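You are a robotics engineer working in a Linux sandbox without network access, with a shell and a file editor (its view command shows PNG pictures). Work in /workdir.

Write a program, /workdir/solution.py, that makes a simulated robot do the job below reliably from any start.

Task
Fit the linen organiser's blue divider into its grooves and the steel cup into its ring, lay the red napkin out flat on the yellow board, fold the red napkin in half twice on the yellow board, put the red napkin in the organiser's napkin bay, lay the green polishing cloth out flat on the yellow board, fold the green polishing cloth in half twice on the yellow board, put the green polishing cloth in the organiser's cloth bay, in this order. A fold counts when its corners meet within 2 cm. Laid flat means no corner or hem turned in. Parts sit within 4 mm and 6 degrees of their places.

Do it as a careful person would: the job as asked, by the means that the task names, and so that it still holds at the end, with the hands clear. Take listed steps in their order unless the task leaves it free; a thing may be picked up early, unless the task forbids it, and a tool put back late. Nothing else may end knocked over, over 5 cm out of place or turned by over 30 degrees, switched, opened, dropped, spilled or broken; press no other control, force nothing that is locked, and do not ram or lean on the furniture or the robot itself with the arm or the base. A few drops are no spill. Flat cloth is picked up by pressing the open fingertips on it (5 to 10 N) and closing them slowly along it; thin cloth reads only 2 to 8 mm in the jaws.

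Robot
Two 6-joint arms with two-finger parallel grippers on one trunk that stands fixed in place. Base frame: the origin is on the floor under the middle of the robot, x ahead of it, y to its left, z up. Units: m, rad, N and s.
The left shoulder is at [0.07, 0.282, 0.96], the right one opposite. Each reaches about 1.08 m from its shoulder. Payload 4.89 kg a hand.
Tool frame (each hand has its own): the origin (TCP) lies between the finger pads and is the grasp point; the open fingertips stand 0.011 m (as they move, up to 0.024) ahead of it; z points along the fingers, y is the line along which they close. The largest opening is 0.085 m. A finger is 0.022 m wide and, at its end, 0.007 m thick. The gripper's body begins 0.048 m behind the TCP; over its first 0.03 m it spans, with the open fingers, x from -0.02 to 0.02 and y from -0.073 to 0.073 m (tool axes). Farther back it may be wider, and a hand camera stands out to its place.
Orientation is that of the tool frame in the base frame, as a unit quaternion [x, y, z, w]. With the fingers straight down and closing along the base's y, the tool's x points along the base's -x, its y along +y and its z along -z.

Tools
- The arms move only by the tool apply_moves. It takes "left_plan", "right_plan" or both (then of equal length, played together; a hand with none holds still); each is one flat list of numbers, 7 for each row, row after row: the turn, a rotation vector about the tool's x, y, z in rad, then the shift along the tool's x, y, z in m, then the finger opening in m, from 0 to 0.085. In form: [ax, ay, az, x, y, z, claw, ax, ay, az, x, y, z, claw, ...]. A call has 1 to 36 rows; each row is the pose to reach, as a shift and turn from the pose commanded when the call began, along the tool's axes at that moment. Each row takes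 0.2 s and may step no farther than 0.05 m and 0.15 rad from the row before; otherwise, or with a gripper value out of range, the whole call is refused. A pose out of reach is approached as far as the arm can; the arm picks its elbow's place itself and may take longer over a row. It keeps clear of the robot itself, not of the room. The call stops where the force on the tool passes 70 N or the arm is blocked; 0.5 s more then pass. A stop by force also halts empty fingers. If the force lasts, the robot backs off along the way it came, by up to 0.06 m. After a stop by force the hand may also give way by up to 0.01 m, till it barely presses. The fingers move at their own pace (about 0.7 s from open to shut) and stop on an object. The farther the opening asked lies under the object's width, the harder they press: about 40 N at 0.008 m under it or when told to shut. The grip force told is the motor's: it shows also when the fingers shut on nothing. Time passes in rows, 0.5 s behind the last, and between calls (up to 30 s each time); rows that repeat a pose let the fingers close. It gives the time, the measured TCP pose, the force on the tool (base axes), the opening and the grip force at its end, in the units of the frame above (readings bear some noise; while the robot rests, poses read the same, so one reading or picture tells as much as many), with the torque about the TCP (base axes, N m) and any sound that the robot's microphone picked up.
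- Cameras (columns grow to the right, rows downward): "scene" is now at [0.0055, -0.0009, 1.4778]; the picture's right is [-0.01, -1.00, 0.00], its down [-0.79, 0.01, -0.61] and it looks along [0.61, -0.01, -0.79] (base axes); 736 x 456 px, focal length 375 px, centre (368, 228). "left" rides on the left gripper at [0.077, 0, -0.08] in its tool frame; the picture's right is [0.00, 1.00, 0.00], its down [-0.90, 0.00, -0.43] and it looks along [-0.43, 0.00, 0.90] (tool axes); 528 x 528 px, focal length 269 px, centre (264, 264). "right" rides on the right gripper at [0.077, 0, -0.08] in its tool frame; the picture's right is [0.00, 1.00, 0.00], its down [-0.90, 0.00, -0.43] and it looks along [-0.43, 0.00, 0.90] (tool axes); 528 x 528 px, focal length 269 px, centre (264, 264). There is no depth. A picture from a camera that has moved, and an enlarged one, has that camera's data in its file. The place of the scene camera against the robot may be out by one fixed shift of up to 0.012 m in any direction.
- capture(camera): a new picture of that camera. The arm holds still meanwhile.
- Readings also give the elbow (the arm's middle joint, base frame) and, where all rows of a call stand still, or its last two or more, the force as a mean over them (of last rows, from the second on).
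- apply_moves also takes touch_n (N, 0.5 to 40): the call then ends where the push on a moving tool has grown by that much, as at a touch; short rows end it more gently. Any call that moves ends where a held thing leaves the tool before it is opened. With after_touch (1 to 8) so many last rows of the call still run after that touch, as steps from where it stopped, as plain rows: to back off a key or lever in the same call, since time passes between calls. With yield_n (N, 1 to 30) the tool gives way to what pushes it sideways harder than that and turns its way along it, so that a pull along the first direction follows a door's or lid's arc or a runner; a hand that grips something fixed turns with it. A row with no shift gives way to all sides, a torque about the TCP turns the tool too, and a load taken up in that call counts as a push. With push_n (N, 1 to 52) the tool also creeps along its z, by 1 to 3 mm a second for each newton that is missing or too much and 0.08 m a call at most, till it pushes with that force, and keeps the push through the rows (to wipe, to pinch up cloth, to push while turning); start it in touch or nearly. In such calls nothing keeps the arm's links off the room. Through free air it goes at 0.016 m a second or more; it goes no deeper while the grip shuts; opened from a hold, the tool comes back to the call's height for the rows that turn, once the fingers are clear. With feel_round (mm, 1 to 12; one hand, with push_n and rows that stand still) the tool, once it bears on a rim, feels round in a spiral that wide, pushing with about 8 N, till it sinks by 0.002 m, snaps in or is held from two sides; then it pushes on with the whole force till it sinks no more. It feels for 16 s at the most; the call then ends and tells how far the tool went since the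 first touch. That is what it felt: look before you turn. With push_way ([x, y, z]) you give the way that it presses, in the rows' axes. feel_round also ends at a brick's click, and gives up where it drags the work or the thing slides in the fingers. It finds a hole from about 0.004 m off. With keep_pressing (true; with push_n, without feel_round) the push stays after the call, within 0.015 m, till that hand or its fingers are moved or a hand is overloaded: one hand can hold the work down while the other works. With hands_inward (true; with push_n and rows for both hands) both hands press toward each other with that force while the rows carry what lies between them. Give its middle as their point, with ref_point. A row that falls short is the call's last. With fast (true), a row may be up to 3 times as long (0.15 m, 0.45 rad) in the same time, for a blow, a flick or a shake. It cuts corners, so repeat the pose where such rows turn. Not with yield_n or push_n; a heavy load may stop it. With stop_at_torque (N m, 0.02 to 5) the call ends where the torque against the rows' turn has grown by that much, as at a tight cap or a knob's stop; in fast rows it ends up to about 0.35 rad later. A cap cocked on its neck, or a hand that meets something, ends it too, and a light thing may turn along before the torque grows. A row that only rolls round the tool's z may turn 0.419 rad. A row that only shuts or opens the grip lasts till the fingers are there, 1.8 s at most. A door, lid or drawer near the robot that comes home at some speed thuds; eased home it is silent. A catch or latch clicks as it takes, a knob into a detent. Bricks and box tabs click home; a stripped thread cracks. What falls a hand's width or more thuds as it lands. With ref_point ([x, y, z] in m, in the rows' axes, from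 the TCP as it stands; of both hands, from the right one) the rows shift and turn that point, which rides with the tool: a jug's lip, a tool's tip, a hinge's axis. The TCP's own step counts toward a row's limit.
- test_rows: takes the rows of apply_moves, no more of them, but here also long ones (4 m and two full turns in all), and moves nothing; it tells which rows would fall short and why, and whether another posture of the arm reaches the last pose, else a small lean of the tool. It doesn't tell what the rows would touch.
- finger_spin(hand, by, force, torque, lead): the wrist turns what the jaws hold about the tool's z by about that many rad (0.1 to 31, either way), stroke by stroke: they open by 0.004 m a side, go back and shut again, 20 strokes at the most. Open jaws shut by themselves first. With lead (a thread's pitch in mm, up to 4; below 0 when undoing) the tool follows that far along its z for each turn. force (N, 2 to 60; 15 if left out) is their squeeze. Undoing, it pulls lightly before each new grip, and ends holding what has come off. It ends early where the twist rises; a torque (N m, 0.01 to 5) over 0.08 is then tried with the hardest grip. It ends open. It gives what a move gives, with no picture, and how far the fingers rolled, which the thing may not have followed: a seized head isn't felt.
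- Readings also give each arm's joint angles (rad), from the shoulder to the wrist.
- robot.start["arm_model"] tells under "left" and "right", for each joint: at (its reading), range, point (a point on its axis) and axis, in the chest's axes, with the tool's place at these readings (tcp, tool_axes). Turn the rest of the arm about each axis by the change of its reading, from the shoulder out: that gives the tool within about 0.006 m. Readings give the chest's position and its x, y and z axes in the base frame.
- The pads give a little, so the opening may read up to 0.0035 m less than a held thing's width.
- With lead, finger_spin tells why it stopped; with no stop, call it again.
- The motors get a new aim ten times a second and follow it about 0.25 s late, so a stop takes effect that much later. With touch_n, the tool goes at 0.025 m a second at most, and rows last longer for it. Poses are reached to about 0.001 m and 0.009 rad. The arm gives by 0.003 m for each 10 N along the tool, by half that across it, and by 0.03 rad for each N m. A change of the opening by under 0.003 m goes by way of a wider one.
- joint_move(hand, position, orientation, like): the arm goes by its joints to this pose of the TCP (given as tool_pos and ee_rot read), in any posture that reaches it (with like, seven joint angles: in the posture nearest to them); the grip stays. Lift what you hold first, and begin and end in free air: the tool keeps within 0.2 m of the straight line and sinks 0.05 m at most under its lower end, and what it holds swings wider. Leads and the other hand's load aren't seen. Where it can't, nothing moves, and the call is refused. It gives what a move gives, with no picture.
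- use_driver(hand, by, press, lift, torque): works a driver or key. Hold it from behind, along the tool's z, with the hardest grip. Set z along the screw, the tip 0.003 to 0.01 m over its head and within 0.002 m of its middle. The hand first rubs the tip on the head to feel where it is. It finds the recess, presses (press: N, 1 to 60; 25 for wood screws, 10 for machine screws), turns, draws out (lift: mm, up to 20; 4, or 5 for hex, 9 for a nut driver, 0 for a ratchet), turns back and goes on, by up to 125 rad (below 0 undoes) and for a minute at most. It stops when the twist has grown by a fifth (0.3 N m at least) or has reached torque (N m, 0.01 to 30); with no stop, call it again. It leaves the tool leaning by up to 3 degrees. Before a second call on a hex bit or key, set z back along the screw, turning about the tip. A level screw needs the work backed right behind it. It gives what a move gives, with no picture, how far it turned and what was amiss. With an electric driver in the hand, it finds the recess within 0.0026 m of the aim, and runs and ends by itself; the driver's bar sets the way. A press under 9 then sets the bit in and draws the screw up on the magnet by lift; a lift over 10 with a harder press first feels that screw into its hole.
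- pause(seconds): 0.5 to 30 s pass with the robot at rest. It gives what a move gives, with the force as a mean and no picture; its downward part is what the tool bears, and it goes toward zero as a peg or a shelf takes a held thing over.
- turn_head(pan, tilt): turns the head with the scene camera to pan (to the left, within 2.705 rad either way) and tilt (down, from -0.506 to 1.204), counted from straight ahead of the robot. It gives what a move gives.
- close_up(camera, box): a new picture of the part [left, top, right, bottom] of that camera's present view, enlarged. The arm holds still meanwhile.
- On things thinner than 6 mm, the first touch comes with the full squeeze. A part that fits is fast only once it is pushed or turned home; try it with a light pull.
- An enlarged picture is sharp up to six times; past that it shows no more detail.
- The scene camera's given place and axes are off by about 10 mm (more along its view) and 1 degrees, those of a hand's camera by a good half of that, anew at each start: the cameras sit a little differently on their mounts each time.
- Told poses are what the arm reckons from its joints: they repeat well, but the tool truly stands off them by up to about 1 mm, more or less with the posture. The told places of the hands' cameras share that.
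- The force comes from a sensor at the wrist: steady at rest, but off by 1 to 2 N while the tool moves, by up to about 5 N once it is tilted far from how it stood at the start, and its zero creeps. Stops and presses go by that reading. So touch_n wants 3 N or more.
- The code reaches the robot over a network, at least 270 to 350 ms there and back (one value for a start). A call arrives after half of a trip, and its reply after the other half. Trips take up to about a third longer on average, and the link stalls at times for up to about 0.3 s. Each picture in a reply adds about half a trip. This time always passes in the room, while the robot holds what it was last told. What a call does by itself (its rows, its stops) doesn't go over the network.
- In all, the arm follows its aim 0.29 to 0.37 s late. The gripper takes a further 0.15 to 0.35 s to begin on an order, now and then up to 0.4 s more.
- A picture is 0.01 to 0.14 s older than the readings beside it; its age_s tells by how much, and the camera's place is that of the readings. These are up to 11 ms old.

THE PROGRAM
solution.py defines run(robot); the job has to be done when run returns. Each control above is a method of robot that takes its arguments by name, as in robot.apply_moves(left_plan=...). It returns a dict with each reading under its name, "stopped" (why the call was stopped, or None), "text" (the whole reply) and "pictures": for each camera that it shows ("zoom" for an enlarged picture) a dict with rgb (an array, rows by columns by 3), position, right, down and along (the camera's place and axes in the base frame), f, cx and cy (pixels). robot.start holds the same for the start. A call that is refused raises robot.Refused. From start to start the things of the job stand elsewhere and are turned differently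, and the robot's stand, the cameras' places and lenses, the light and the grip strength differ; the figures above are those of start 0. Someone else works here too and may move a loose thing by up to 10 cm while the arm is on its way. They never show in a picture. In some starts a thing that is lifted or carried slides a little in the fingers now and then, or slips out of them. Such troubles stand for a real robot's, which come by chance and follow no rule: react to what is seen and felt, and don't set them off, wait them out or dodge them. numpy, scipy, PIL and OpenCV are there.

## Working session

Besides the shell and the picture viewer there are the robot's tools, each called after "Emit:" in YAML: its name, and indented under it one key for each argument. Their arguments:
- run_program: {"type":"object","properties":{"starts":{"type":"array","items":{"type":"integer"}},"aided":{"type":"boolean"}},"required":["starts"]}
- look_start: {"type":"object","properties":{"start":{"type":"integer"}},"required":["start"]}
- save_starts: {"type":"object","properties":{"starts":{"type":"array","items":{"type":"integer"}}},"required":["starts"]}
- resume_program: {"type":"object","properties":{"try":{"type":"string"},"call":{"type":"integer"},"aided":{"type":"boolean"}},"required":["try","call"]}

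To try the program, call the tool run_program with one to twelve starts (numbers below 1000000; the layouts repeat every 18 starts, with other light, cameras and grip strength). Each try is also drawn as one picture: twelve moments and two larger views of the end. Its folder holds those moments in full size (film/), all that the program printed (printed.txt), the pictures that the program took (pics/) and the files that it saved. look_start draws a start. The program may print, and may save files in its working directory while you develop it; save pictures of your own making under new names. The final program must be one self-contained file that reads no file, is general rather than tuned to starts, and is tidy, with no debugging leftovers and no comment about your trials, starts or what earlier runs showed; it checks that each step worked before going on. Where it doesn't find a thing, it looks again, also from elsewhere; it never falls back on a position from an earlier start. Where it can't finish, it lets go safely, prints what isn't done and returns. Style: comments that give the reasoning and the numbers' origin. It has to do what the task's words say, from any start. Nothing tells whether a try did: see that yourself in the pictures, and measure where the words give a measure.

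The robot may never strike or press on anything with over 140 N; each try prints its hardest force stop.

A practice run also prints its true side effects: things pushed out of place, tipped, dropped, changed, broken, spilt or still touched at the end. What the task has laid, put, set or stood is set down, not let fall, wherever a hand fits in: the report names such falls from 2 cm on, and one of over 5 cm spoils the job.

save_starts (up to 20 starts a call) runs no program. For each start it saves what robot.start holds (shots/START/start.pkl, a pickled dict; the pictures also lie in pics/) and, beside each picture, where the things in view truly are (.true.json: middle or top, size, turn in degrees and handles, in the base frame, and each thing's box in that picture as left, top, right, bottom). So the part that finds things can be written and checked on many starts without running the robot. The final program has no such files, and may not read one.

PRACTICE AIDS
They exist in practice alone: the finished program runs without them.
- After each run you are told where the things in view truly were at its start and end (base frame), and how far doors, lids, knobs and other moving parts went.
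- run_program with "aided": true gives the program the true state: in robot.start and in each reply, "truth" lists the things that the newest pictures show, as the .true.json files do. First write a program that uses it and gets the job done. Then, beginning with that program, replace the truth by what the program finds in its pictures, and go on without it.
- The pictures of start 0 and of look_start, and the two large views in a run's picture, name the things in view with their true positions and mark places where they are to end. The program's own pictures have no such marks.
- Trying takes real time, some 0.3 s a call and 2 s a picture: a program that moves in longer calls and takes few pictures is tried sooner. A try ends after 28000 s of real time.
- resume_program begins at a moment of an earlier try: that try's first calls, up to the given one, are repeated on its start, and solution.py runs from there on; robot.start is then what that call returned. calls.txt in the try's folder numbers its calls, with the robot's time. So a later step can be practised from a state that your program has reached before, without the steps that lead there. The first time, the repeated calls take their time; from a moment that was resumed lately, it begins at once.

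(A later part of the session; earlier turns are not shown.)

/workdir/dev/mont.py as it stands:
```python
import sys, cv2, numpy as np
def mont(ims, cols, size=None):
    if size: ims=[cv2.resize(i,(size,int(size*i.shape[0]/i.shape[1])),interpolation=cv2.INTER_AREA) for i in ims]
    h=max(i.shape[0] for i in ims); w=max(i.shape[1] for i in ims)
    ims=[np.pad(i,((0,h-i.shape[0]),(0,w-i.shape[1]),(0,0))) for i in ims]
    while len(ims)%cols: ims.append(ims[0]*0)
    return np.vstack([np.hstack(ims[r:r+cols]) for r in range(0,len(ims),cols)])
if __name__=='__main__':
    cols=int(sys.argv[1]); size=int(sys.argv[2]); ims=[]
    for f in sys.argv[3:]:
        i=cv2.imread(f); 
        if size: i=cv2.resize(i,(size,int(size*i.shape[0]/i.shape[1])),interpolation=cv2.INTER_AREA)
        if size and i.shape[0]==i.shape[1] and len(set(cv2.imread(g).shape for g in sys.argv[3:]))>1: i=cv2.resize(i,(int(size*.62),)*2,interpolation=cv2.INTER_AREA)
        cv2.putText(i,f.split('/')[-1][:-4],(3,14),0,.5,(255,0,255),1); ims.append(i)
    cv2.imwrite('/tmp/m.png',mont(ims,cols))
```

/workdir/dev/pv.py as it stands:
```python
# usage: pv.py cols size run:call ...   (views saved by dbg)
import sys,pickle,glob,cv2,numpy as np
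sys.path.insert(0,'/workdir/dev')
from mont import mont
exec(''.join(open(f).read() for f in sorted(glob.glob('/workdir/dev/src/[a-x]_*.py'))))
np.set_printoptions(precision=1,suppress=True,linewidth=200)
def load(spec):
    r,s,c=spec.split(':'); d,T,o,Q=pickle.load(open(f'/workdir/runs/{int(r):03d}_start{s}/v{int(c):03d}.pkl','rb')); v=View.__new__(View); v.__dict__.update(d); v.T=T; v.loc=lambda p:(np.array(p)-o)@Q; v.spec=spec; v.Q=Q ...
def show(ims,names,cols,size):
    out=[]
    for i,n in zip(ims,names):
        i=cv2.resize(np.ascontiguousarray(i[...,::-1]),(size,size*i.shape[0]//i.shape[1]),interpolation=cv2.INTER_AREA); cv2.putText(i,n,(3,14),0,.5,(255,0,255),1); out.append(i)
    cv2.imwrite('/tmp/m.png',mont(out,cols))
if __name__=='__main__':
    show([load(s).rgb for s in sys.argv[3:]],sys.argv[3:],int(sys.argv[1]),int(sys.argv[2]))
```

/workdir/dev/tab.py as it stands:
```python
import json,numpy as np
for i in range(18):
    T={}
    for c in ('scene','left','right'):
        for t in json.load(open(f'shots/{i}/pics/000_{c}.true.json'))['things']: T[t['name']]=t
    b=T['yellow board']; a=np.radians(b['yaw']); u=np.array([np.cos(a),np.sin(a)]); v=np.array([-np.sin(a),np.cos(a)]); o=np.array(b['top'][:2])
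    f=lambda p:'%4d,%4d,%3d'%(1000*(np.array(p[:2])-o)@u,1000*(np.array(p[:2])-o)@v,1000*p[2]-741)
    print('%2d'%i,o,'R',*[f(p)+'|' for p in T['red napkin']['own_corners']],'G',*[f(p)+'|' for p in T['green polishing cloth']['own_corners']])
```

```bash
cd /workdir; for s in 108 111 113 117 119 124; do echo == $s; grep -v "probe\|as much as" runs/029_start$s/log.txt | cut -c1-170 | head -75; done | head -330
```

```text
== 108
  70 c31 calibrate .. -> True
     TRUE yellow board [0.6,-1.1,0.7] yaw -0.0 tilt None
     organiser [259.7,37.1,-0.9]
     TRUE linen organiser [230.4,36.3,13.7] yaw -0.0 tilt 0
     TRUE divider [4.2,186.3,29.7] yaw -2.0 tilt 0
  76 c34 upright_divider 0.002 -> [5.9,184.0,-38.4]
  76 c34 divider_hold [5.9,184.0,-38.4] -> (right -0.01 0.2)
  85 c37 upright_divider 0.002 -> [1.2,186.1,-33.4]
  85 c37 divider_ends [1.2,186.1,-33.4] 0.002 -> [-80.2,83.4]
  91 c40 take right [-7.2,186.4,30.0] 0.001 0.008 -> True
 107 c48 insert right [249.4,37.1,29.4] 0.03 -> True
 113 c52 upright_divider 0.001 -> [258.4,37.0,1.3]
     TRUE divider [260.8,37.0,28.7] yaw -0.0 tilt 0
     TRUE straw cup [-135.1,204.1,31.7] yaw -6.0 tilt 0
     organiser [259.8,37.4,-1.4]
     TRUE linen organiser [230.4,36.3,13.7] yaw -0.0 tilt 0
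 136 c63 cup_rim (. .) 0.066 (-0.11 0.19) 0.14 -> ([-135.0,204.0,0.0] 0.6936)
 136 c63 cup_hold [-135.0,204.0,0.0] -> (right 0.3)
 144 c66 cup_rim (.) 0.066 [-135.0,204.0,0.0] 0.012 0.0004 -> ([-137.4,203.6,0.0] 0.746)
 151 c69 take right [-137.4,203.6,39.0] 0.044 0.054 -> True
 166 c75 insert right [142.8,181.6,44.0] 0.023 -> True
 172 c79 cup_rim (.) 0.071 [142.8,181.6,44.0] 0.012 0.0004 -> ([142.4,182.0,0.0] 0.6964)
     TRUE straw cup [143.5,182.7,36.7] yaw -28.0 tilt 0
 179 c82 seen -397,-167 -173,-174 -126,17 -377,0
     TRUE  red -418,-172,-26 -185,-201,-45 -125,16,4 -368,72,-2 top 4 open 1.0 | 01,23: 235 249 03,12: 250 231 02,13: 349 331
 199 c87 pinch True r [-170.0,-78.5,-4.0] gap 2.7
 209 c90 draw_on [-149.5,-78.5,0.0] 0.07 -> [-170.0,-78.5,0.0]
 213 c92 slide right ([-40.0,-78.5,0.0]) 0 -> None
 218 c94 seen -272,-154 -79,-194 -9,16 -246,7
     TRUE  red -299,-154,-2 -86,-179,-3 -8,17,3 -256,29,-2 top 25 open 0.87 | 01,23: 214 249 03,12: 189 211 02,13: 338 269
 225 c96 draw_on [-48.5,-102.6,0.0] 0.07 -> [-52.0,-93.0,0.0]
 231 c98 slide right ([118.7,8.0,0.0]) 0.3218 -> None
 235 c100 seen -99,-126 147,-111 129,126 -113,77
     TRUE  red -99,-128,2 145,-115,2 131,126,3 -113,77,2 top 18 open 0.94 | 01,23: 245 249 03,12: 206 242 02,13: 342 322
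 248 c105 slide left ([-100.0,0.0,0.0]) -0.0726 -> None
 254 c108 seen -123,-109 124,-118 124,122 -119,95
     TRUE  red -123,-112,2 126,-119,2 124,124,3 -122,94,2 top 18 open 0.94 | 01,23: 249 248 03,12: 206 243 02,13: 342 327
 254 c108 lay_out red -> [-123.0,-109.0,0.0,124.0,-118.0,0.0,124.0,122.0,0.0,-119.0,95.0,0.0]
 273 c112 pinch True l [-106.0,-6.4,0.0] gap 3.6 r [109.0,1.4,0.0] gap 2.3
 295 c119 seen -107,-130 148,-110 140,-23 -128,-56
     TRUE  red -127,-55,2 115,-11,8 141,-24,3 -105,-43,2 top 28 open 0.46 | 01,23: 247 247 03,12: 26 30 02,13: 270 222
 295 c119 fold_once red [-123.0,-109.0,0.0,124.0,-118.0,0.0,124.0,122.0,0.0,-119.0,95.0,0.0] -> [-107.0,-130.0,0.0,148.0,-110.0,0.0,140.0,-23.0,0.0,-128.0,-56.0,0.0]
 315 c123 pinch True l [7.6,-55.4,1.0] gap 3.6 r [16.1,-139.0,1.0] gap 2.1
 335 c130 seen -91,-132 34,-118 13,-22 -118,-33
     TRUE  red -18,-35,2 -13,-12,7 14,-22,2 -28,-28,2 top 48 open 0.25 | 01,23: 24 42 03,12: 12 29 02,13: 35 23
 335 c130 fold_again red [-107.0,-130.0,0.0,148.0,-110.0,0.0,140.0,-23.0,0.0,-128.0,-56.0,0.0] -> [-91.0,-132.0,0.0,34.0,-118.0,0.0,13.0,-22.0,0.0,-118.0,-33.0,0.0]
 352 c134 pinch True r [-40.5,-76.2,4.0] gap 10.5
     TRUE stowed red 266,-9,3 291,5,7 311,-15,10 260,-9,3 top 48 open 0.21 | 01,23: 29 52 03,12: 6 28 02,13: 46 34
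 385 c144 seen -398,-8 -163,-2 -170,261 -400,251
     TRUE  gre -405,-7,-28 -159,3,-2 -165,266,-2 -405,257,-34 top 1 open 1.0 | 01,23: 248 242 03,12: 263 262 02,13: 364 354
 397 c148 slide left ([-296.5,-105.0,0.0]) -0.02661 -> None
 402 c150 seen -396,-133 -165,-129 -167,133 -399,129
     TRUE  gre -405,-130,-31 -162,-127,-2 -163,137,-2 -405,132,-32 top 1 open 0.99 | 01,23: 244 244 03,12: 262 264 02,13: 362 356
 419 c155 pinch True r [-171.0,3.0,-4.0] gap 3.2
 429 c158 draw_on [-166.0,3.0,0.0] 0.07 -> [-171.0,3.0,0.0]
 436 c160 slide right ([125.0,0.0,0.0]) -0.007633 -> None
 441 c162 seen -124,-132 127,-123 133,119 -121,123
     TRUE  gre -125,-136,2 131,-126,2 136,124,2 -124,126,2 top 9 open 1.0 | 01,23: 255 260 03,12: 262 250 02,13: 368 358
 441 c162 lay_out green -> [-124.0,-132.0,0.0,127.0,-123.0,0.0,133.0,119.0,0.0,-121.0,123.0,0.0]
 461 c166 pinch True l [-107.5,-4.4,0.0] gap 2.3 r [115.0,-2.1,0.0] gap 2.3
 483 c173 seen -124,-125 128,-130 139,-17 -124,-9
     TRUE  gre -126,-7,2 131,-14,2 142,-15,2 -116,-2,3 top 22 open 0.53 | 01,23: 257 258 03,12: 11 11 02,13: 268 247
 483 c173 fold_once green [-124.0,-132.0,0.0,127.0,-123.0,0.0,133.0,119.0,0.0,-121.0,123.0,0.0] -> [-124.0,-125.0,0.0,128.0,-130.0,0.0,139.0,-17.0,0.0,-124.0,-9.0,0.0]
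 505 c177 pinch True l [7.1,-29.0,1.0] gap 4.0 r [5.0,-113.0,1.0] gap 7.6
 526 c184 seen -121,-132 6,-129 6,-9 -122,3
     TRUE  gre 13,-20,2 10,-21,4 9,-7,2 -13,-10,2 top 28 open 0.29 | 01,23: 3 22 03,12: 27 14 02,13: 14 26
 526 c184 fold_again green [-124.0,-125.0,0.0,128.0,-130.0,0.0,139.0,-17.0,0.0,-124.0,-9.0,0.0] -> [-121.0,-132.0,0.0,6.0,-129.0,0.0,6.0,-9.0,0.0,-122.0,3.0,0.0]
 543 c188 pinch True r [-57.7,-66.8,4.0] gap 8.4
     c194 TEXT right hand out of reach, approached as far as the arm can: row 14 (row 14: joint 3 at its end (1 is at the shoulder); short by 0.004 m and 0.122 rad)
     TRUE stowed gre 344,169,3 341,166,5 339,182,3 324,171,3 top 29 open 0.29 | 01,23: 4 19 03,12: 20 16 02,13: 13 18
== 111
  69 c31 calibrate .. -> True
     TRUE yellow board [-1.1,0.1,0.2] yaw 0.0 tilt None
     organiser [260.0,36.9,-1.8]
     TRUE linen organiser [229.4,36.9,13.2] yaw 0.0 tilt 0
     TRUE divider [8.1,196.0,29.2] yaw 1.0 tilt 0
  74 c33 upright_divider 0.002 -> [6.0,193.5,19.8]
  74 c33 divider_hold [6.0,193.5,19.8] -> (right -0.01 0.2)
  82 c36 upright_divider 0.002 -> None
  90 c39 upright_divider 0.002 -> [9.3,193.5,18.9]
  90 c39 divider_hold [9.3,193.5,18.9] -> (right -0.01 0.2)
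  98 c42 upright_divider 0.002 -> None
 106 c45 upright_divider 0.002 -> [8.7,193.7,19.8]
 106 c45 divider_hold [8.7,193.7,19.8] -> (right -0.01 0.2)
 115 c48 upright_divider 0.002 -> None
 123 c51 upright_divider 0.002 -> [8.8,193.8,20.4]
 123 c51 divider_hold [8.8,193.8,20.4] -> (right -0.01 0.2)
 131 c54 upright_divider 0.002 -> None
 139 c57 upright_divider 0.002 -> [6.1,193.7,18.4]
 139 c57 divider_hold [6.1,193.7,18.4] -> (right -0.01 0.2)
 147 c60 upright_divider 0.002 -> None
 155 c63 upright_divider 0.002 -> [6.1,193.7,20.4]
 155 c63 divider_hold [6.1,193.7,20.4] -> (right -0.01 0.2)
 163 c66 upright_divider 0.002 -> None
 171 c69 upright_divider 0.002 -> [9.0,194.1,20.0]
 171 c69 divider_hold [9.0,194.1,20.0] -> (right -0.01 0.2)
 179 c72 upright_divider 0.002 -> [7.6,196.2,4.8]
 179 c72 divider_ends [7.6,196.2,4.8] 0.002 -> [-80.4,83.2]
 186 c75 take right [-1.0,196.1,30.0] 0.001 0.008 -> True
 202 c83 insert right [249.7,36.9,29.3] 0.03 -> True
 207 c87 upright_divider 0.001 -> [259.0,37.6,-1.4]
     TRUE divider [259.1,36.9,28.2] yaw 0.0 tilt 0
     TRUE straw cup [-146.1,191.7,31.2] yaw 12.0 tilt 0
     organiser [260.2,37.0,-3.1]
     TRUE linen organiser [229.4,36.9,13.2] yaw 0.0 tilt 0
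 231 c98 cup_rim (. .) 0.066 (-0.11 0.19) 0.14 -> ([-147.0,191.0,0.0] 0.7202)
 231 c98 cup_hold [-147.0,191.0,0.0] -> (left 0.15)
 234 c100 cup_rim (.) 0.066 [-147.0,191.0,0.0] 0.012 0.0004 -> ([-147.8,191.0,0.0] 0.747)
 241 c103 take left [-147.8,191.0,39.0] 0.044 0.054 -> True
 254 c109 insert left [143.4,181.4,44.0] 0.023 -> False
 266 c114 put_back left [-147.8,191.0,39.0] 0.085 -> None
     organiser [261.7,36.7,-10.8]
     TRUE linen organiser [230.8,36.9,13.2] yaw 0.0 tilt 0
 281 c121 cup_hold [-147.8,191.0,0.0] -> (left 0.15)
 288 c124 cup_rim (.) 0.066 [-147.8,191.0,0.0] 0.012 0.0004 -> ([-144.6,191.8,0.0] 0.7058)
 296 c127 take left [-144.6,191.8,39.0] 0.044 0.054 -> True
 310 c133 insert left [146.1,182.0,44.0] 0.023 -> True
 315 c137 cup_rim (.) 0.071 [146.1,182.0,44.0] 0.012 0.0004 -> ([144.5,182.0,0.0] 0.6558)
     TRUE straw cup [145.9,182.6,36.2] yaw 7.0 tilt 0
 319 c139 seen -360,-183 -115,-180 -156,64 -394,25
     TRUE  red -358,-208,-35 -112,-183,-4 -151,67,2 -396,26,-4 top 3 open 1.0 | 01,23: 249 248 03,12: 239 253 02,13: 346 352
 329 c142 draw_on [-135.5,-58.0,0.0] 0.07 -> [-140.0,-58.0,0.0]
 334 c144 slide right ([-10.0,-58.0,0.0]) 0 -> None
 339 c146 seen -224,-187 17,-180 -19,68 -259,22
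     TRUE  red -230,-207,-35 17,-182,-4 -21,67,4 -267,26,-3 top 4 open 1.0 | 01,23: 250 250 03,12: 238 252 02,13: 346 352
 345 c148 draw_on [-1.0,-55.7,0.0] 0.07 -> [-18.0,-55.7,0.0]
 351 c150 slide right ([108.2,2.4,0.0]) -0.1442 -> None
 356 c152 seen -117,-139 129,-127 122,121 -131,108
     TRUE  red -120,-140,1 128,-129,1 120,122,2 -129,110,2 top 4 open 1.0 | 01,23: 248 250 03,12: 250 251 02,13: 355 351
 369 c157 slide left ([0.0,100.0,0.0]) -0.0424 -> None
 376 c160 seen -121,-127 126,-124 125,127 -126,122
     TRUE  red -124,-129,1 125,-126,1 125,127,2 -124,123,2 top 3 open 1.0 | 01,23: 249 250 03,12: 252 252 02,13: 357 352
 376 c160 lay_out red -> [-121.0,-127.0,0.0,126.0,-124.0,0.0,125.0,127.0,0.0,-126.0,122.0,0.0]
 402 c164 pinch True l [-108.5,-2.3,0.0] gap 2.0 r [110.5,1.3,0.0] gap 2.0
 423 c171 seen -118,-123 137,-120 127,6 -121,-1
     TRUE  red -123,1,1 126,3,1 126,6,2 -123,-1,2 top 16 open 0.52 | 01,23: 250 249 03,12: 2 3 02,13: 250 249
 423 c171 fold_once red [-121.0,-127.0,0.0,126.0,-124.0,0.0,125.0,127.0,0.0,-126.0,122.0,0.0] -> [-118.0,-123.0,0.0,137.0,-120.0,0.0,127.0,6.0,0.0,-121.0,-1.0,0.0]
 446 c175 pinch True l [3.3,-13.5,1.0] gap 3.2 r [5.0,-97.5,1.0] gap 2.8
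 466 c182 seen -123,-112 5,-146 31,-33 -102,-1
     TRUE  red -9,-6,1 30,-32,1 19,-20,1 -13,-13,1 top 31 open 0.28 | 01,23: 47 33 03,12: 8 16 02,13: 32 47
 466 c182 fold_again red [-118.0,-123.0,0.0,137.0,-120.0,0.0,127.0,6.0,0.0,-121.0,-1.0,0.0] -> [-123.0,-112.0,0.0,5.0,-146.0,0.0,31.0,-33.0,0.0,-102.0,-1.0,0.0]
 487 c186 pinch True r [-47.2,-73.0,4.0] gap 8.8
     TRUE stowed red 258,23,2 304,9,2 290,16,2 251,14,2 top 34 open 0.26 | 01,23: 48 40 03,12: 12 16 02,13: 33 54
 520 c196 seen -150,70 103,50 156,230 -124,308
     TRUE  gre -152,67,1 106,45,1 74,198,-3 -114,313,-3 top 30 open 0.89 | 01,23: 260 220 03,12: 249 156 02,13: 262 347
 535 c201 slide right ([-0.0,-105.0,0.0]) 0.1868 -> None
== 113
  67 c30 calibrate .. -> True
     TRUE yellow board [-0.0,0.4,-0.3] yaw -0.1 tilt None
     organiser [260.1,36.9,-1.5]
     TRUE linen organiser [230.6,36.7,12.7] yaw -0.1 tilt 0
     TRUE divider [13.1,195.5,28.7] yaw 0.9 tilt 0
     c31 TEXT left hand out of reach, approached as far as the arm can: row 11 (row 11: joint 3 at its end (1 is at the shoulder); short by 0.011 m and 0.0 rad)
  72 c32 upright_divider 0.002 -> [14.0,193.4,13.7]
  72 c32 divider_hold [14.0,193.4,13.7] -> (right 0 0)
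  80 c35 upright_divider 0.002 -> [13.0,195.8,13.4]
  80 c35 divider_ends [13.0,195.8,13.4] 0.002 -> [-81.2,83.0]
  87 c38 take right [13.9,195.8,30.0] 0.001 0.008 -> True
 103 c46 insert right [260.4,36.9,29.2] 0.03 -> True
 108 c50 upright_divider 0.001 -> [260.7,37.8,-3.8]
     TRUE divider [259.6,37.4,27.7] yaw -0.1 tilt 0
     TRUE straw cup [-97.2,248.0,30.7] yaw -16.1 tilt 0
     organiser [260.0,36.9,-1.9]
     TRUE linen organiser [230.6,36.7,12.7] yaw -0.1 tilt 0
 132 c61 cup_rim (. .) 0.066 (-0.11 0.19) 0.14 -> ([-98.0,247.0,0.0] 0.8425)
 132 c61 cup_hold [-98.0,247.0,0.0] -> (right 0)
 140 c64 cup_rim (.) 0.066 [-98.0,247.0,0.0] 0.012 0.0004 -> ([-97.2,247.4,0.0] 0.8551)
 147 c67 take right [-97.2,247.4,39.0] 0.044 0.054 -> True
     c68 TEXT stopped in row 8 (right hand): the held thing left the tool; the commanded pose is now the measured one
 161 c74 cup_rim (. .) 0.066 (-0.11 0.19) 0.14 -> ([-206.0,133.0,0.0] 0.3411)
 167 c78 cup_rim (. .) 0.066 (-0.1 0.05) 0.25 -> ([108.0,168.0,0.0] 0.4361)
Traceback (most recent call last):
  File "solution.py", line 1006, in run
    parts.fit_cup(); true('straw cup'); save_state(eyes)
    ~~~~~~~~~~~~~^^
  File "solution.py", line 707, in fit_cup
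    place = self.find_cup() if place is None else place
            ~~~~~~~~~~~~~^^
  File "solution.py", line 700, in find_cup
    raise Unfinished('the cup was not found standing')
<run_path>.Unfinished: the cup was not found standing

== 117
  70 c31 calibrate .. -> True
     TRUE yellow board [-0.9,-0.7,0.2] yaw 0.1 tilt None
     organiser [260.0,36.9,-0.9]
     TRUE linen organiser [229.5,36.4,13.2] yaw 0.1 tilt 0
     TRUE divider [14.3,210.0,29.2] yaw -3.9 tilt 0
  76 c34 upright_divider 0.002 -> [18.4,209.1,-69.0]
  76 c34 divider_hold [18.4,209.1,-69.0] -> (left -0.03 0.5)
  83 c36 upright_divider 0.002 -> [13.7,212.1,-64.2]
  83 c36 divider_ends [13.7,212.1,-64.2] 0.002 -> [-82.8,81.4]
  90 c39 take left [-17.0,214.1,30.0] 0.001 0.008 -> True
 108 c48 insert left [230.0,37.0,28.8] 0.03 -> True
 113 c52 upright_divider 0.001 -> [262.1,39.1,-1.8]
     TRUE divider [262.8,37.2,28.2] yaw 0.1 tilt 0
     TRUE straw cup [-151.9,207.6,31.2] yaw -0.9 tilt 0
     organiser [262.8,37.1,-0.4]
     TRUE linen organiser [232.4,36.4,13.2] yaw 0.1 tilt 0
 141 c64 cup_rim (. .) 0.066 (-0.11 0.19) 0.14 -> ([-150.0,208.0,0.0] 0.7238)
 141 c64 cup_hold [-150.0,208.0,0.0] -> (left 0.3)
 145 c66 cup_rim (.) 0.066 [-150.0,208.0,0.0] 0.012 0.0004 -> ([-150.0,208.4,0.0] 0.7058)
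 152 c69 take left [-150.0,208.4,39.0] 0.044 0.054 -> True
 168 c76 insert left [145.6,181.2,44.0] 0.023 -> True
 173 c80 cup_rim (.) 0.071 [145.6,181.2,44.0] 0.012 0.0004 -> ([147.2,182.8,0.0] 0.6032)
     TRUE straw cup [145.1,182.7,36.2] yaw -11.9 tilt 0
 177 c82 seen -406,-189 -166,-174 -152,40 -395,54
     TRUE  red -413,-196,-11 -166,-202,-23 -149,41,2 -398,55,-5 top 2 open 1.0 | 01,23: 247 249 03,12: 252 245 02,13: 355 347
 202 c87 pinch True r [-170.0,-67.0,-4.0] gap 3.2
 211 c90 draw_on [-159.0,-67.0,0.0] 0.07 -> [-170.0,-67.0,0.0]
 216 c92 slide right ([-40.0,-67.0,0.0]) 0 -> None
 220 c94 seen -262,-172 -87,-187 -6,40 -246,68
     TRUE  red -287,-179,-3 -98,-143,1 -9,38,4 -255,72,-3 top 9 open 0.99 | 01,23: 193 249 03,12: 252 202 02,13: 353 266
 227 c96 draw_on [-48.0,-77.7,0.0] 0.07 -> [-45.0,-77.7,0.0]
 234 c98 slide right ([127.8,1.0,0.0]) 0.3427 -> None
 238 c100 seen -59,-178 131,-117 110,120 -113,33
     TRUE  red -61,-181,-4 103,-80,1 107,119,3 -115,35,1 top 18 open 0.91 | 01,23: 192 237 03,12: 223 199 02,13: 344 247
 252 c105 slide left ([-0.0,100.0,0.0]) -0.1659 -> None
 259 c108 seen -59,-169 133,-111 120,139 -120,69
     TRUE  red -61,-173,-3 103,-76,1 113,127,20 -123,70,1 top 20 open 1.0 | 01,23: 191 244 03,12: 251 204 02,13: 348 269
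 272 c113 slide left ([-100.0,0.0,0.0]) -0.1505 -> None
 278 c116 seen -100,-141 99,-109 118,138 -122,78
     TRUE  red -102,-143,1 87,-66,1 113,127,16 -125,79,1 top 16 open 0.94 | 01,23: 204 243 03,12: 223 195 02,13: 345 256
 291 c121 slide left ([0.0,100.0,0.0]) -0.006438 -> None
 298 c124 seen -101,-141 99,-109 120,141 -122,82
     TRUE  red -102,-143,1 87,-66,1 114,127,19 -124,84,1 top 19 open 0.96 | 01,23: 204 243 03,12: 228 196 02,13: 347 259
 298 c124 lay_out red -> [-101.0,-141.0,0.0,99.0,-109.0,0.0,120.0,141.0,0.0,-122.0,82.0,0.0]
 317 c128 pinch True l [-96.8,-26.5,0.0] gap 3.5 r [94.8,13.0,0.0] gap 1.9
 338 c135 seen -88,-146 152,-95 147,0 -94,-8
     TRUE  red -121,-46,1 119,20,2 152,0,1 -96,-8,1 top 16 open 0.57 | 01,23: 249 248 03,12: 46 39 02,13: 277 216
 338 c135 fold_once red [-101.0,-141.0,0.0,99.0,-109.0,0.0,120.0,141.0,0.0,-122.0,82.0,0.0] -> [-88.0,-146.0,0.0,152.0,-95.0,0.0,147.0,0.0,0.0,-94.0,-8.0,0.0]
 358 c139 pinch True l [28.4,-19.9,1.0] gap 6.7 r [38.7,-103.3,1.0] gap 11.1
 378 c146 seen -75,-136 38,-125 4,11 -103,-12
     TRUE  red 6,-38,1 -7,1,2 20,-13,9 5,12,5 top 37 open 0.28 | 01,23: 41 30 03,12: 50 32 02,13: 29 16
 378 c146 fold_again red [-88.0,-146.0,0.0,152.0,-95.0,0.0,147.0,0.0,0.0,-94.0,-8.0,0.0] -> [-75.0,-136.0,0.0,38.0,-125.0,0.0,4.0,11.0,0.0,-103.0,-12.0,0.0]
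 395 c150 pinch True r [-34.0,-65.5,4.0] gap 11.1
     TRUE stowed red 215,0,2 271,2,2 288,-16,9 179,-24,2 top 48 open 0.19 | 01,23: 56 109 03,12: 43 25 02,13: 74 95
 428 c160 seen -132,79 116,50 164,224 -114,301
     TRUE  gre -134,75,1 119,47,1 147,236,-1 -103,305,-3 top 29 open 0.83 | 01,23: 254 260 03,12: 231 191 02,13: 324 340
 445 c165 slide right ([-0.0,-105.0,0.0]) 0.1651 -> None
 447 c167 seen -132,79 117,49 159,219 -111,299
     TRUE  gre -134,75,1 119,47,1 147,236,-1 -103,305,-3 top 29 open 0.83 | 01,23: 254 260 03,12: 231 191 02,13: 324 340
 458 c171 slide right ([-0.0,-105.0,0.0]) 0.1602 -> None
 461 c173 seen -132,79 117,49 153,218 -111,300
     TRUE  gre -134,75,1 119,47,1 147,236,-1 -103,305,-3 top 29 open 0.83 | 01,23: 254 260 03,12: 231 191 02,13: 324 340
 472 c177 slide right ([0.0,-105.0,0.0]) 0.1451 -> None
 475 c179 seen -133,79 116,49 156,218 -110,301
     TRUE  gre -134,75,1 119,47,1 147,236,-1 -103,305,-3 top 29 open 0.83 | 01,23: 254 260 03,12: 231 191 02,13: 324 340
 486 c183 slide right ([-0.0,-105.0,0.0]) 0.1598 -> None
 489 c185 seen -132,78 116,49 157,224 -110,300
     TRUE  gre -134,75,1 119,47,1 147,236,-1 -103,305,-3 top 29 open 0.83 | 01,23: 254 260 03,12: 231 191 02,13: 324 340
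 500 c189 slide right ([0.0,-105.0,0.0]) 0.1574 -> None
 503 c191 seen -133,79 117,49 160,226 -110,301
     TRUE  gre -134,75,1 119,47,1 147,236,-1 -103,305,-3 top 29 open 0.83 | 01,23: 254 260 03,12: 231 191 02,13: 324 340
 514 c195 slide right ([0.0,-105.0,0.0]) 0.1639 -> None
 516 c197 seen -132,79 116,49 154,217 -110,301
     TRUE  gre -134,75,1 119,47,1 147,236,-1 -103,305,-3 top 29 open 0.83 | 01,23: 254 260 03,12: 231 191 02,13: 324 340
 528 c201 slide right ([0.0,-105.0,0.0]) 0.1526 -> None
== 119
  71 c31 calibrate .. -> True
     TRUE yellow board [-0.9,0.2,-0.6] yaw -0.1 tilt None
     organiser [259.8,36.8,-1.9]
     TRUE linen organiser [229.7,36.5,12.4] yaw -0.1 tilt 0
     TRUE divider [5.2,195.3,28.4] yaw 0.9 tilt 0
  77 c34 upright_divider 0.002 -> [5.8,193.0,14.8]
  77 c34 divider_hold [5.8,193.0,14.8] -> (right 0 0)
  86 c37 upright_divider 0.002 -> [5.3,195.2,12.7]
  86 c37 divider_ends [5.3,195.2,12.7] 0.002 -> [-81.4,83.0]
  93 c40 take right [6.1,195.2,30.0] 0.001 0.008 -> True
 110 c48 insert right [260.5,36.8,29.1] 0.03 -> True
 115 c52 upright_divider 0.001 -> [260.4,37.0,-1.1]
     TRUE divider [259.4,36.4,27.4] yaw -0.1 tilt 0
     TRUE straw cup [-131.3,209.1,30.4] yaw -1.1 tilt 0
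     organiser [260.2,37.1,-3.4]
     TRUE linen organiser [229.7,36.5,12.4] yaw -0.1 tilt 0
 139 c63 cup_rim (. .) 0.066 (-0.11 0.19) 0.14 -> ([-131.0,210.0,0.0] 0.7165)
 139 c63 cup_hold [-131.0,210.0,0.0] -> (right 0)
 147 c66 cup_rim (.) 0.066 [-131.0,210.0,0.0] 0.012 0.0004 -> ([-131.0,209.6,0.0] 0.7438)
 154 c69 take right [-131.0,209.6,39.0] 0.044 0.054 -> True
 175 c78 insert right [143.5,181.5,44.0] 0.023 -> True
 180 c82 cup_rim (.) 0.071 [143.5,181.5,44.0] 0.012 0.0004 -> ([143.9,183.1,0.0] 0.6758)
     TRUE straw cup [143.7,182.3,35.4] yaw -19.1 tilt 0
 187 c85 seen -376,-176 -133,-186 -115,60 -359,72
     TRUE  red -377,-177,-4 -129,-190,-6 -112,61,0 -361,74,-4 top 0 open 1.0 | 01,23: 249 249 03,12: 252 252 02,13: 356 353
 197 c88 draw_on [-124.0,-63.0,0.0] 0.07 -> [-138.0,-63.0,0.0]
 203 c90 slide right ([-8.0,-63.0,0.0]) 0 -> None
 207 c92 seen -242,-173 -1,-186 17,61 -226,70
     TRUE  red -248,-177,-4 1,-190,-6 16,62,2 -233,74,-4 top 3 open 1.0 | 01,23: 249 249 03,12: 251 253 02,13: 356 353
 214 c94 draw_on [7.9,-63.7,0.0] 0.07 -> [-8.0,-63.7,0.0]
 220 c96 slide right ([109.1,-1.2,0.0]) 0.07275 -> None
 224 c98 seen -118,-133 128,-123 122,128 -131,116
     TRUE  red -121,-135,0 128,-125,0 122,125,4 -128,115,1 top 4 open 1.0 | 01,23: 249 250 03,12: 250 250 02,13: 355 351
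 224 c98 lay_out red -> [-118.0,-133.0,0.0,128.0,-123.0,0.0,122.0,128.0,0.0,-131.0,116.0,0.0]
 243 c102 pinch True l [-109.5,-7.8,0.0] gap 2.4 r [110.0,1.8,0.0] gap 2.0
 265 c109 seen -116,-129 138,-119 125,7 -124,-11
     TRUE  red -125,-9,0 124,4,0 126,6,1 -123,-9,0 top 15 open 0.53 | 01,23: 249 249 03,12: 3 3 02,13: 252 246
 265 c109 fold_once red [-118.0,-133.0,0.0,128.0,-123.0,0.0,122.0,128.0,0.0,-131.0,116.0,0.0] -> [-116.0,-129.0,0.0,138.0,-119.0,0.0,125.0,7.0,0.0,-124.0,-11.0,0.0]
 285 c113 pinch True l [1.4,-18.0,1.0] gap 10.9 r [6.1,-101.8,1.0] gap 3.7
 306 c120 seen -123,-120 11,-138 10,-13 -122,6
     TRUE  red 17,-38,0 20,-25,0 10,-13,1 -21,-26,0 top 32 open 0.3 | 01,23: 14 35 03,12: 41 15 02,13: 26 41
 306 c120 fold_again red [-116.0,-129.0,0.0,138.0,-119.0,0.0,125.0,7.0,0.0,-124.0,-11.0,0.0] -> [-123.0,-120.0,0.0,11.0,-138.0,0.0,10.0,-13.0,0.0,-122.0,6.0,0.0]
 323 c124 pinch True r [-56.0,-66.2,4.0] gap 11.9
     TRUE stowed red 310,-12,1 334,-10,1 331,2,5 283,-23,1 top 40 open 0.27 | 01,23: 24 54 03,12: 28 12 02,13: 26 52
 357 c134 seen -194,87 61,27 164,229 -102,332
     TRUE  gre -185,95,-4 64,23,0 149,227,0 -85,338,-4 top 28 open 0.96 | 01,23: 259 259 03,12: 263 221 02,13: 358 349
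 373 c139 slide right ([0.0,-105.0,0.0]) 0.4114 -> None
 376 c141 seen -64,-98 160,-23 123,204 -131,153
     TRUE  gre -65,-101,0 162,-13,0 112,211,4 -129,153,0 top 29 open 0.9 | 01,23: 244 248 03,12: 262 230 02,13: 359 335
 386 c145 slide right ([-0.0,-105.0,0.0]) -0.2142 -> None
 388 c147 seen -59,-106 163,-24 123,203 -127,144
     TRUE  gre -60,-109,0 164,-15,0 109,214,6 -130,144,0 top 26 open 0.92 | 01,23: 243 249 03,12: 263 236 02,13: 365 334
 399 c151 slide right ([-0.0,-105.0,0.0]) -0.2227 -> None
 401 c153 seen -68,-108 158,-27 123,202 -128,143
     TRUE  gre -70,-111,0 159,-17,0 107,215,7 -132,143,0 top 26 open 0.92 | 01,23: 247 250 03,12: 262 238 02,13: 371 332
 411 c157 slide right ([0.0,-105.0,0.0]) -0.1954 -> None
 414 c159 seen -58,-105 165,-25 122,203 -129,145
     TRUE  gre -59,-109,0 167,-14,-1 109,214,5 -131,143,0 top 26 open 0.92 | 01,23: 245 250 03,12: 262 235 02,13: 364 336
 424 c163 slide right ([-0.0,-105.0,0.0]) -0.2341 -> None
 427 c165 seen -60,-105 162,-26 122,202 -130,145
     TRUE  gre -61,-108,0 162,-15,0 108,214,5 -131,144,0 top 26 open 0.92 | 01,23: 242 250 03,12: 261 235 02,13: 363 334
 437 c169 slide right ([-0.0,-105.0,0.0]) -0.2262 -> None
 440 c171 seen -69,-108 157,-28 122,202 -128,142
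     TRUE  gre -70,-110,0 157,-19,0 107,214,6 -133,143,0 top 26 open 0.92 | 01,23: 246 250 03,12: 260 238 02,13: 369 332
 450 c175 slide right ([0.0,-105.0,0.0]) -0.1934 -> None
 453 c177 seen -59,-105 162,-26 122,203 -128,144
     TRUE  gre -61,-108,0 162,-16,0 108,214,5 -131,144,0 top 26 open 0.92 | 01,23: 242 250 03,12: 261 236 02,13: 363 335
 463 c181 slide right ([-0.0,-105.0,0.0]) -0.2242 -> None
Traceback (most recent call last):
  File "solution.py", line 1008, in run
```

```bash
cd /workdir; python3 dev/tab.py; python3 dev/pv.py 4 440 29:111:100 29:117:66 29:119:66 29:108:66 29:113:64 29:111:137 29:117:80 29:119:82; ls runs/02[3-8]*/ | head -70; cat dev/x1.py dev/x2.py | head -70
```

```text
 0 [ 0.721 -0.081] R -418,-171,-24| -185,-200,-43| -125,  16,  6| -368,  72,  0| G -406,  -4,-26| -159,   4,  4| -166, 266,  0| -405, 257,-32|
 1 [ 0.721 -0.01 ] R -365,-198,-40| -116,-193,-32| -124,  36,  4| -373,  26,  0| G -405,   0, -7| -147,  21,  6| -163, 283,  0| -408, 262,-30|
 2 [ 0.686 -0.045] R -403,-200,-14| -156,-198,-39| -134,  26,  7| -381,  46,  0| G -411,  19,-43| -182, -21,  0| -137, 236,  0| -393, 276, -9|
 3 [ 0.651 -0.01 ] R -357,-208,-32| -111,-183, -1| -149,  66,  5| -394,  25, -1| G -407,  19,-34| -169,  25,  1| -171, 287,  0| -406, 280,-38|
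 4 [ 0.651 -0.081] R -372,-184,  0| -123,-183, -1| -120,  68,  4| -369,  67,  0| G -406,  33,-51| -188,  -5,  0| -146, 253,  0| -398, 284,-23|
 5 [ 0.686 -0.187] R -410,-197,-11| -164,-193,-47| -132,  20,  7| -379,  48,  0| G -405, -19, -8| -149,   6,  6| -171, 267,  0| -410, 242,-33|
 6 [0.651 0.061] R -379,-202,-35| -130,-197,-24| -143,  43,  7| -391,  28, -1| G -409,  16,-30| -167,  13,  2| -160, 276,  0| -406, 279,-26|
 7 [ 0.686 -0.187] R -418,-175,-30| -187,-204,-36| -136,  23,  8| -381,  71,  0| G -417,  31,-34| -176,   0,  1| -139, 259,  0| -392, 284,-24|
 8 [ 0.757 -0.045] R -410,-178,-24| -171,-192, -2| -154,  59,  0| -398,  72,-12| G -415,  14,-25| -167,  12,  1| -161, 274,  0| -404, 275,-31|
 9 [ 0.721 -0.01 ] R -412,-194, -8| -165,-200,-20| -149,  43,  5| -395,  56, -5| G -412,  -7,-11| -156,  13,  4| -173, 274,  0| -408, 253,-38|
10 [0.721 0.061] R -360,-200,-42| -114,-192, -9| -146,  55,  6| -392,  21, -1| G -409,  -7, -7| -151,   1,  5| -156, 264,  0| -411, 254,-17|
11 [ 0.651 -0.151] R -376,-178,  0| -127,-190, -2| -111,  60,  4| -361,  72,  0| G -414,  24,-30| -169,   4,  1| -146, 263,  0| -400, 278,-23|
12 [ 0.651 -0.01 ] R -415,-193, -6| -168,-198,-42| -133,  23,  7| -380,  55,  0| G -392,  14,  1| -132,  12,  8| -126, 275,  0| -386, 276, -5|
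13 [0.686 0.025] R -416,-198, -7| -168,-200,-31| -148,  33,  5| -395,  51, -3| G -419,  26,-20| -166,  18,  1| -156, 281,  0| -403, 274,-36|
14 [ 0.721 -0.081] R -406,-194,-31| -159,-195,-43| -142,  25,  6| -391,  40, -1| G -411, -15, -3| -153, -38,  5| -126, 222,  0| -385, 246,  0|
15 [ 0.651 -0.01 ] R -413,-204,-36| -165,-196,-33| -168,  33,  0| -408,  27,-22| G -417,  -7,-26| -169, -16,  1| -157, 245,  0| -410, 254,-19|
16 [ 0.615 -0.116] R -412,-203, -8| -164,-199,-10| -164,  49,  0| -410,  47,-11| G -405, -12, -2| -146,   0,  6| -152, 261,  0| -409, 251,-11|
17 [0.651 0.061] R -406,-202,-29| -173,-200,-23| -163,  41,  0| -410,  48, -9| G -392, -17,  1| -134,  15,  6| -164, 276,  0| -411, 243,-24|
runs/023_start116/:
calls.txt
film
film.png
log.txt
pics
printed.txt
solution.py
v002.pkl
v006.pkl
v008.pkl
v010.pkl
v012.pkl

runs/025_start116/:
calls.txt
film
film.png
log.txt
pics
printed.txt
solution.py
v002.pkl
v007.pkl
v009.pkl
v011.pkl
v013.pkl

runs/026_start116/:
calls.txt
film
film.png
log.txt
pics
printed.txt
solution.py
v006.pkl
v008.pkl
v010.pkl
v012.pkl
v014.pkl

runs/027_start116/:
calls.txt
film
film.png
log.txt
pics
printed.txt
solution.py
v006.pkl
v008.pkl
v010.pkl
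v012.pkl
v014.pkl
v016.pkl

runs/028_start116/:
calls.txt
film
film.png
log.txt
pics
printed.txt
solution.py
v006.pkl
v008.pkl
v010.pkl
v012.pkl
v014.pkl
def tc(tag):
    t = D['truth'].get(NAME[0]); h = D['hands']; c = h.local(t['own_corners']); m = max(np.linalg.norm(a - b) for a in c for b in c)
    log(' ', tag, *['%d,%d,%d' % tuple((x * 1000).round()) for x in c], 'top %d' % round((t['top_z'] - h.origin[2]) * 1000), 'spread %d' % (m * 1000), *['%s %.1f' % (k[0], h.gap(k) * 1000) for k in HANDS if h.gap(k) < .02])
NAME = [RED_]
def setup(robot, colour='red'):
    hands = Hands(robot); eyes = Eyes(hands); load_state(eyes); D['hands'] = hands; NAME[0] = RED_ if colour == 'red' else GREEN_
    for k in HANDS:
        if hands.gap(k) < .015: hands.claw[k] = 0.
    return hands, eyes, Cloths(hands, eyes)
def run(robot):
    hands, eyes, cl = setup(robot)
    try:
        corners = corners_of(eyes.snap(RIGHT).cloth('red')); tc('start')
        ends = (corners[0] + corners[1]) / 2, (corners[2] + corners[3]) / 2
        line = np.cross(UP, unit(corners[1] + corners[2] - corners[0] - corners[3]))
        spots = {LEFT: (ends[1] - line * .016 + UP * .001, heading(-line, .22)), RIGHT: (ends[1] - line * .1 + UP * .001, heading(line, .22))}
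        trail = np.cross(line, UP); claw = OPEN
        cl.pinch(spots, claw); eyes.snap(LEFT); eyes.snap(RIGHT); tc('pinched'); log(fmt(hands.pos(LEFT)), fmt(hands.pos(RIGHT)))
        ridge, roll = claw / 2, .6
        hang, starts = .125 - ridge, {hand: (hands.pos(hand), hands.rot(hand)) for hand in spots}; end = -hang - .005
        def through(stops, step, hold=0):
            hands.go({hand: [(point + trail * x + UP * z, spin(np.cross(-UP, trail), roll * part) @ R, None) for x, z, part in stops] for hand, (point, R) in starts.items()}, step=step, hold=hold); eyes.snap(LEFT)
        through([(0, hang + .02, 0), (end + hang + .05, hang + .02, 0)], .015, 2); tc('up')
        through([(end + hang + .04, hang - .004, 0), (end + hang + .01, hang - .012, .3)], .012); tc('touch')
        through([(end + hang * .55, hang * .5, .7)], .012); tc('half')
        through([(end, .015, 1)], .012); tc('down')
        hands.grip(.03, *spots); eyes.snap(LEFT); tc('open')
        through([(end - ridge - .02, .024, 1), (end - ridge - .04, .07, 1)], .01); tc('away')
        cl.find('red')
    except Exception: log(traceback.format_exc())
def cs(): return D['hands'].local(D['truth'][NAME[0]]['own_corners'])
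def run(robot):
    hands, eyes, cl = setup(robot)
    try:
        eyes.snap(RIGHT); tc('start')
        for N, claw, lean in ((7, OPEN, .22), (7, OPEN, .22), (10, OPEN, .22), (12, OPEN, .22), (4.5, OPEN, .22), (7, .06, .22), (10, .06, .22), (7, OPEN, .22)):
            c = cs(); m = flat(c.mean(0)); cl.PINCH = N
            spots = {LEFT: (m - V * .016 + UP * .001, heading(-V, lean)), RIGHT: (m - V * .1 + UP * .001, heading(V, lean))}
            cl.pinch(spots, claw); eyes.snap(LEFT); d = cs()
            log(N, claw, 'moved', np.round((d - c)[:, 0] * 1000), 'dist', np.round((d[:, 0] - hands.pos(LEFT)[0]) * 1000), 'top %.0f' % ((D['truth'][RED_]['top_z'] - hands.origin[2]) * 1000), 'gaps %.1f %.1f' % (hands.gap(LEFT) * 1000, hands.gap(RIGHT) * 1000))
            cl.sweep(spots, 0, claw, 5); cl.rise(LEFT, RIGHT); eyes.snap(LEFT); tc('   back')
    except Exception: log(traceback.format_exc())
```

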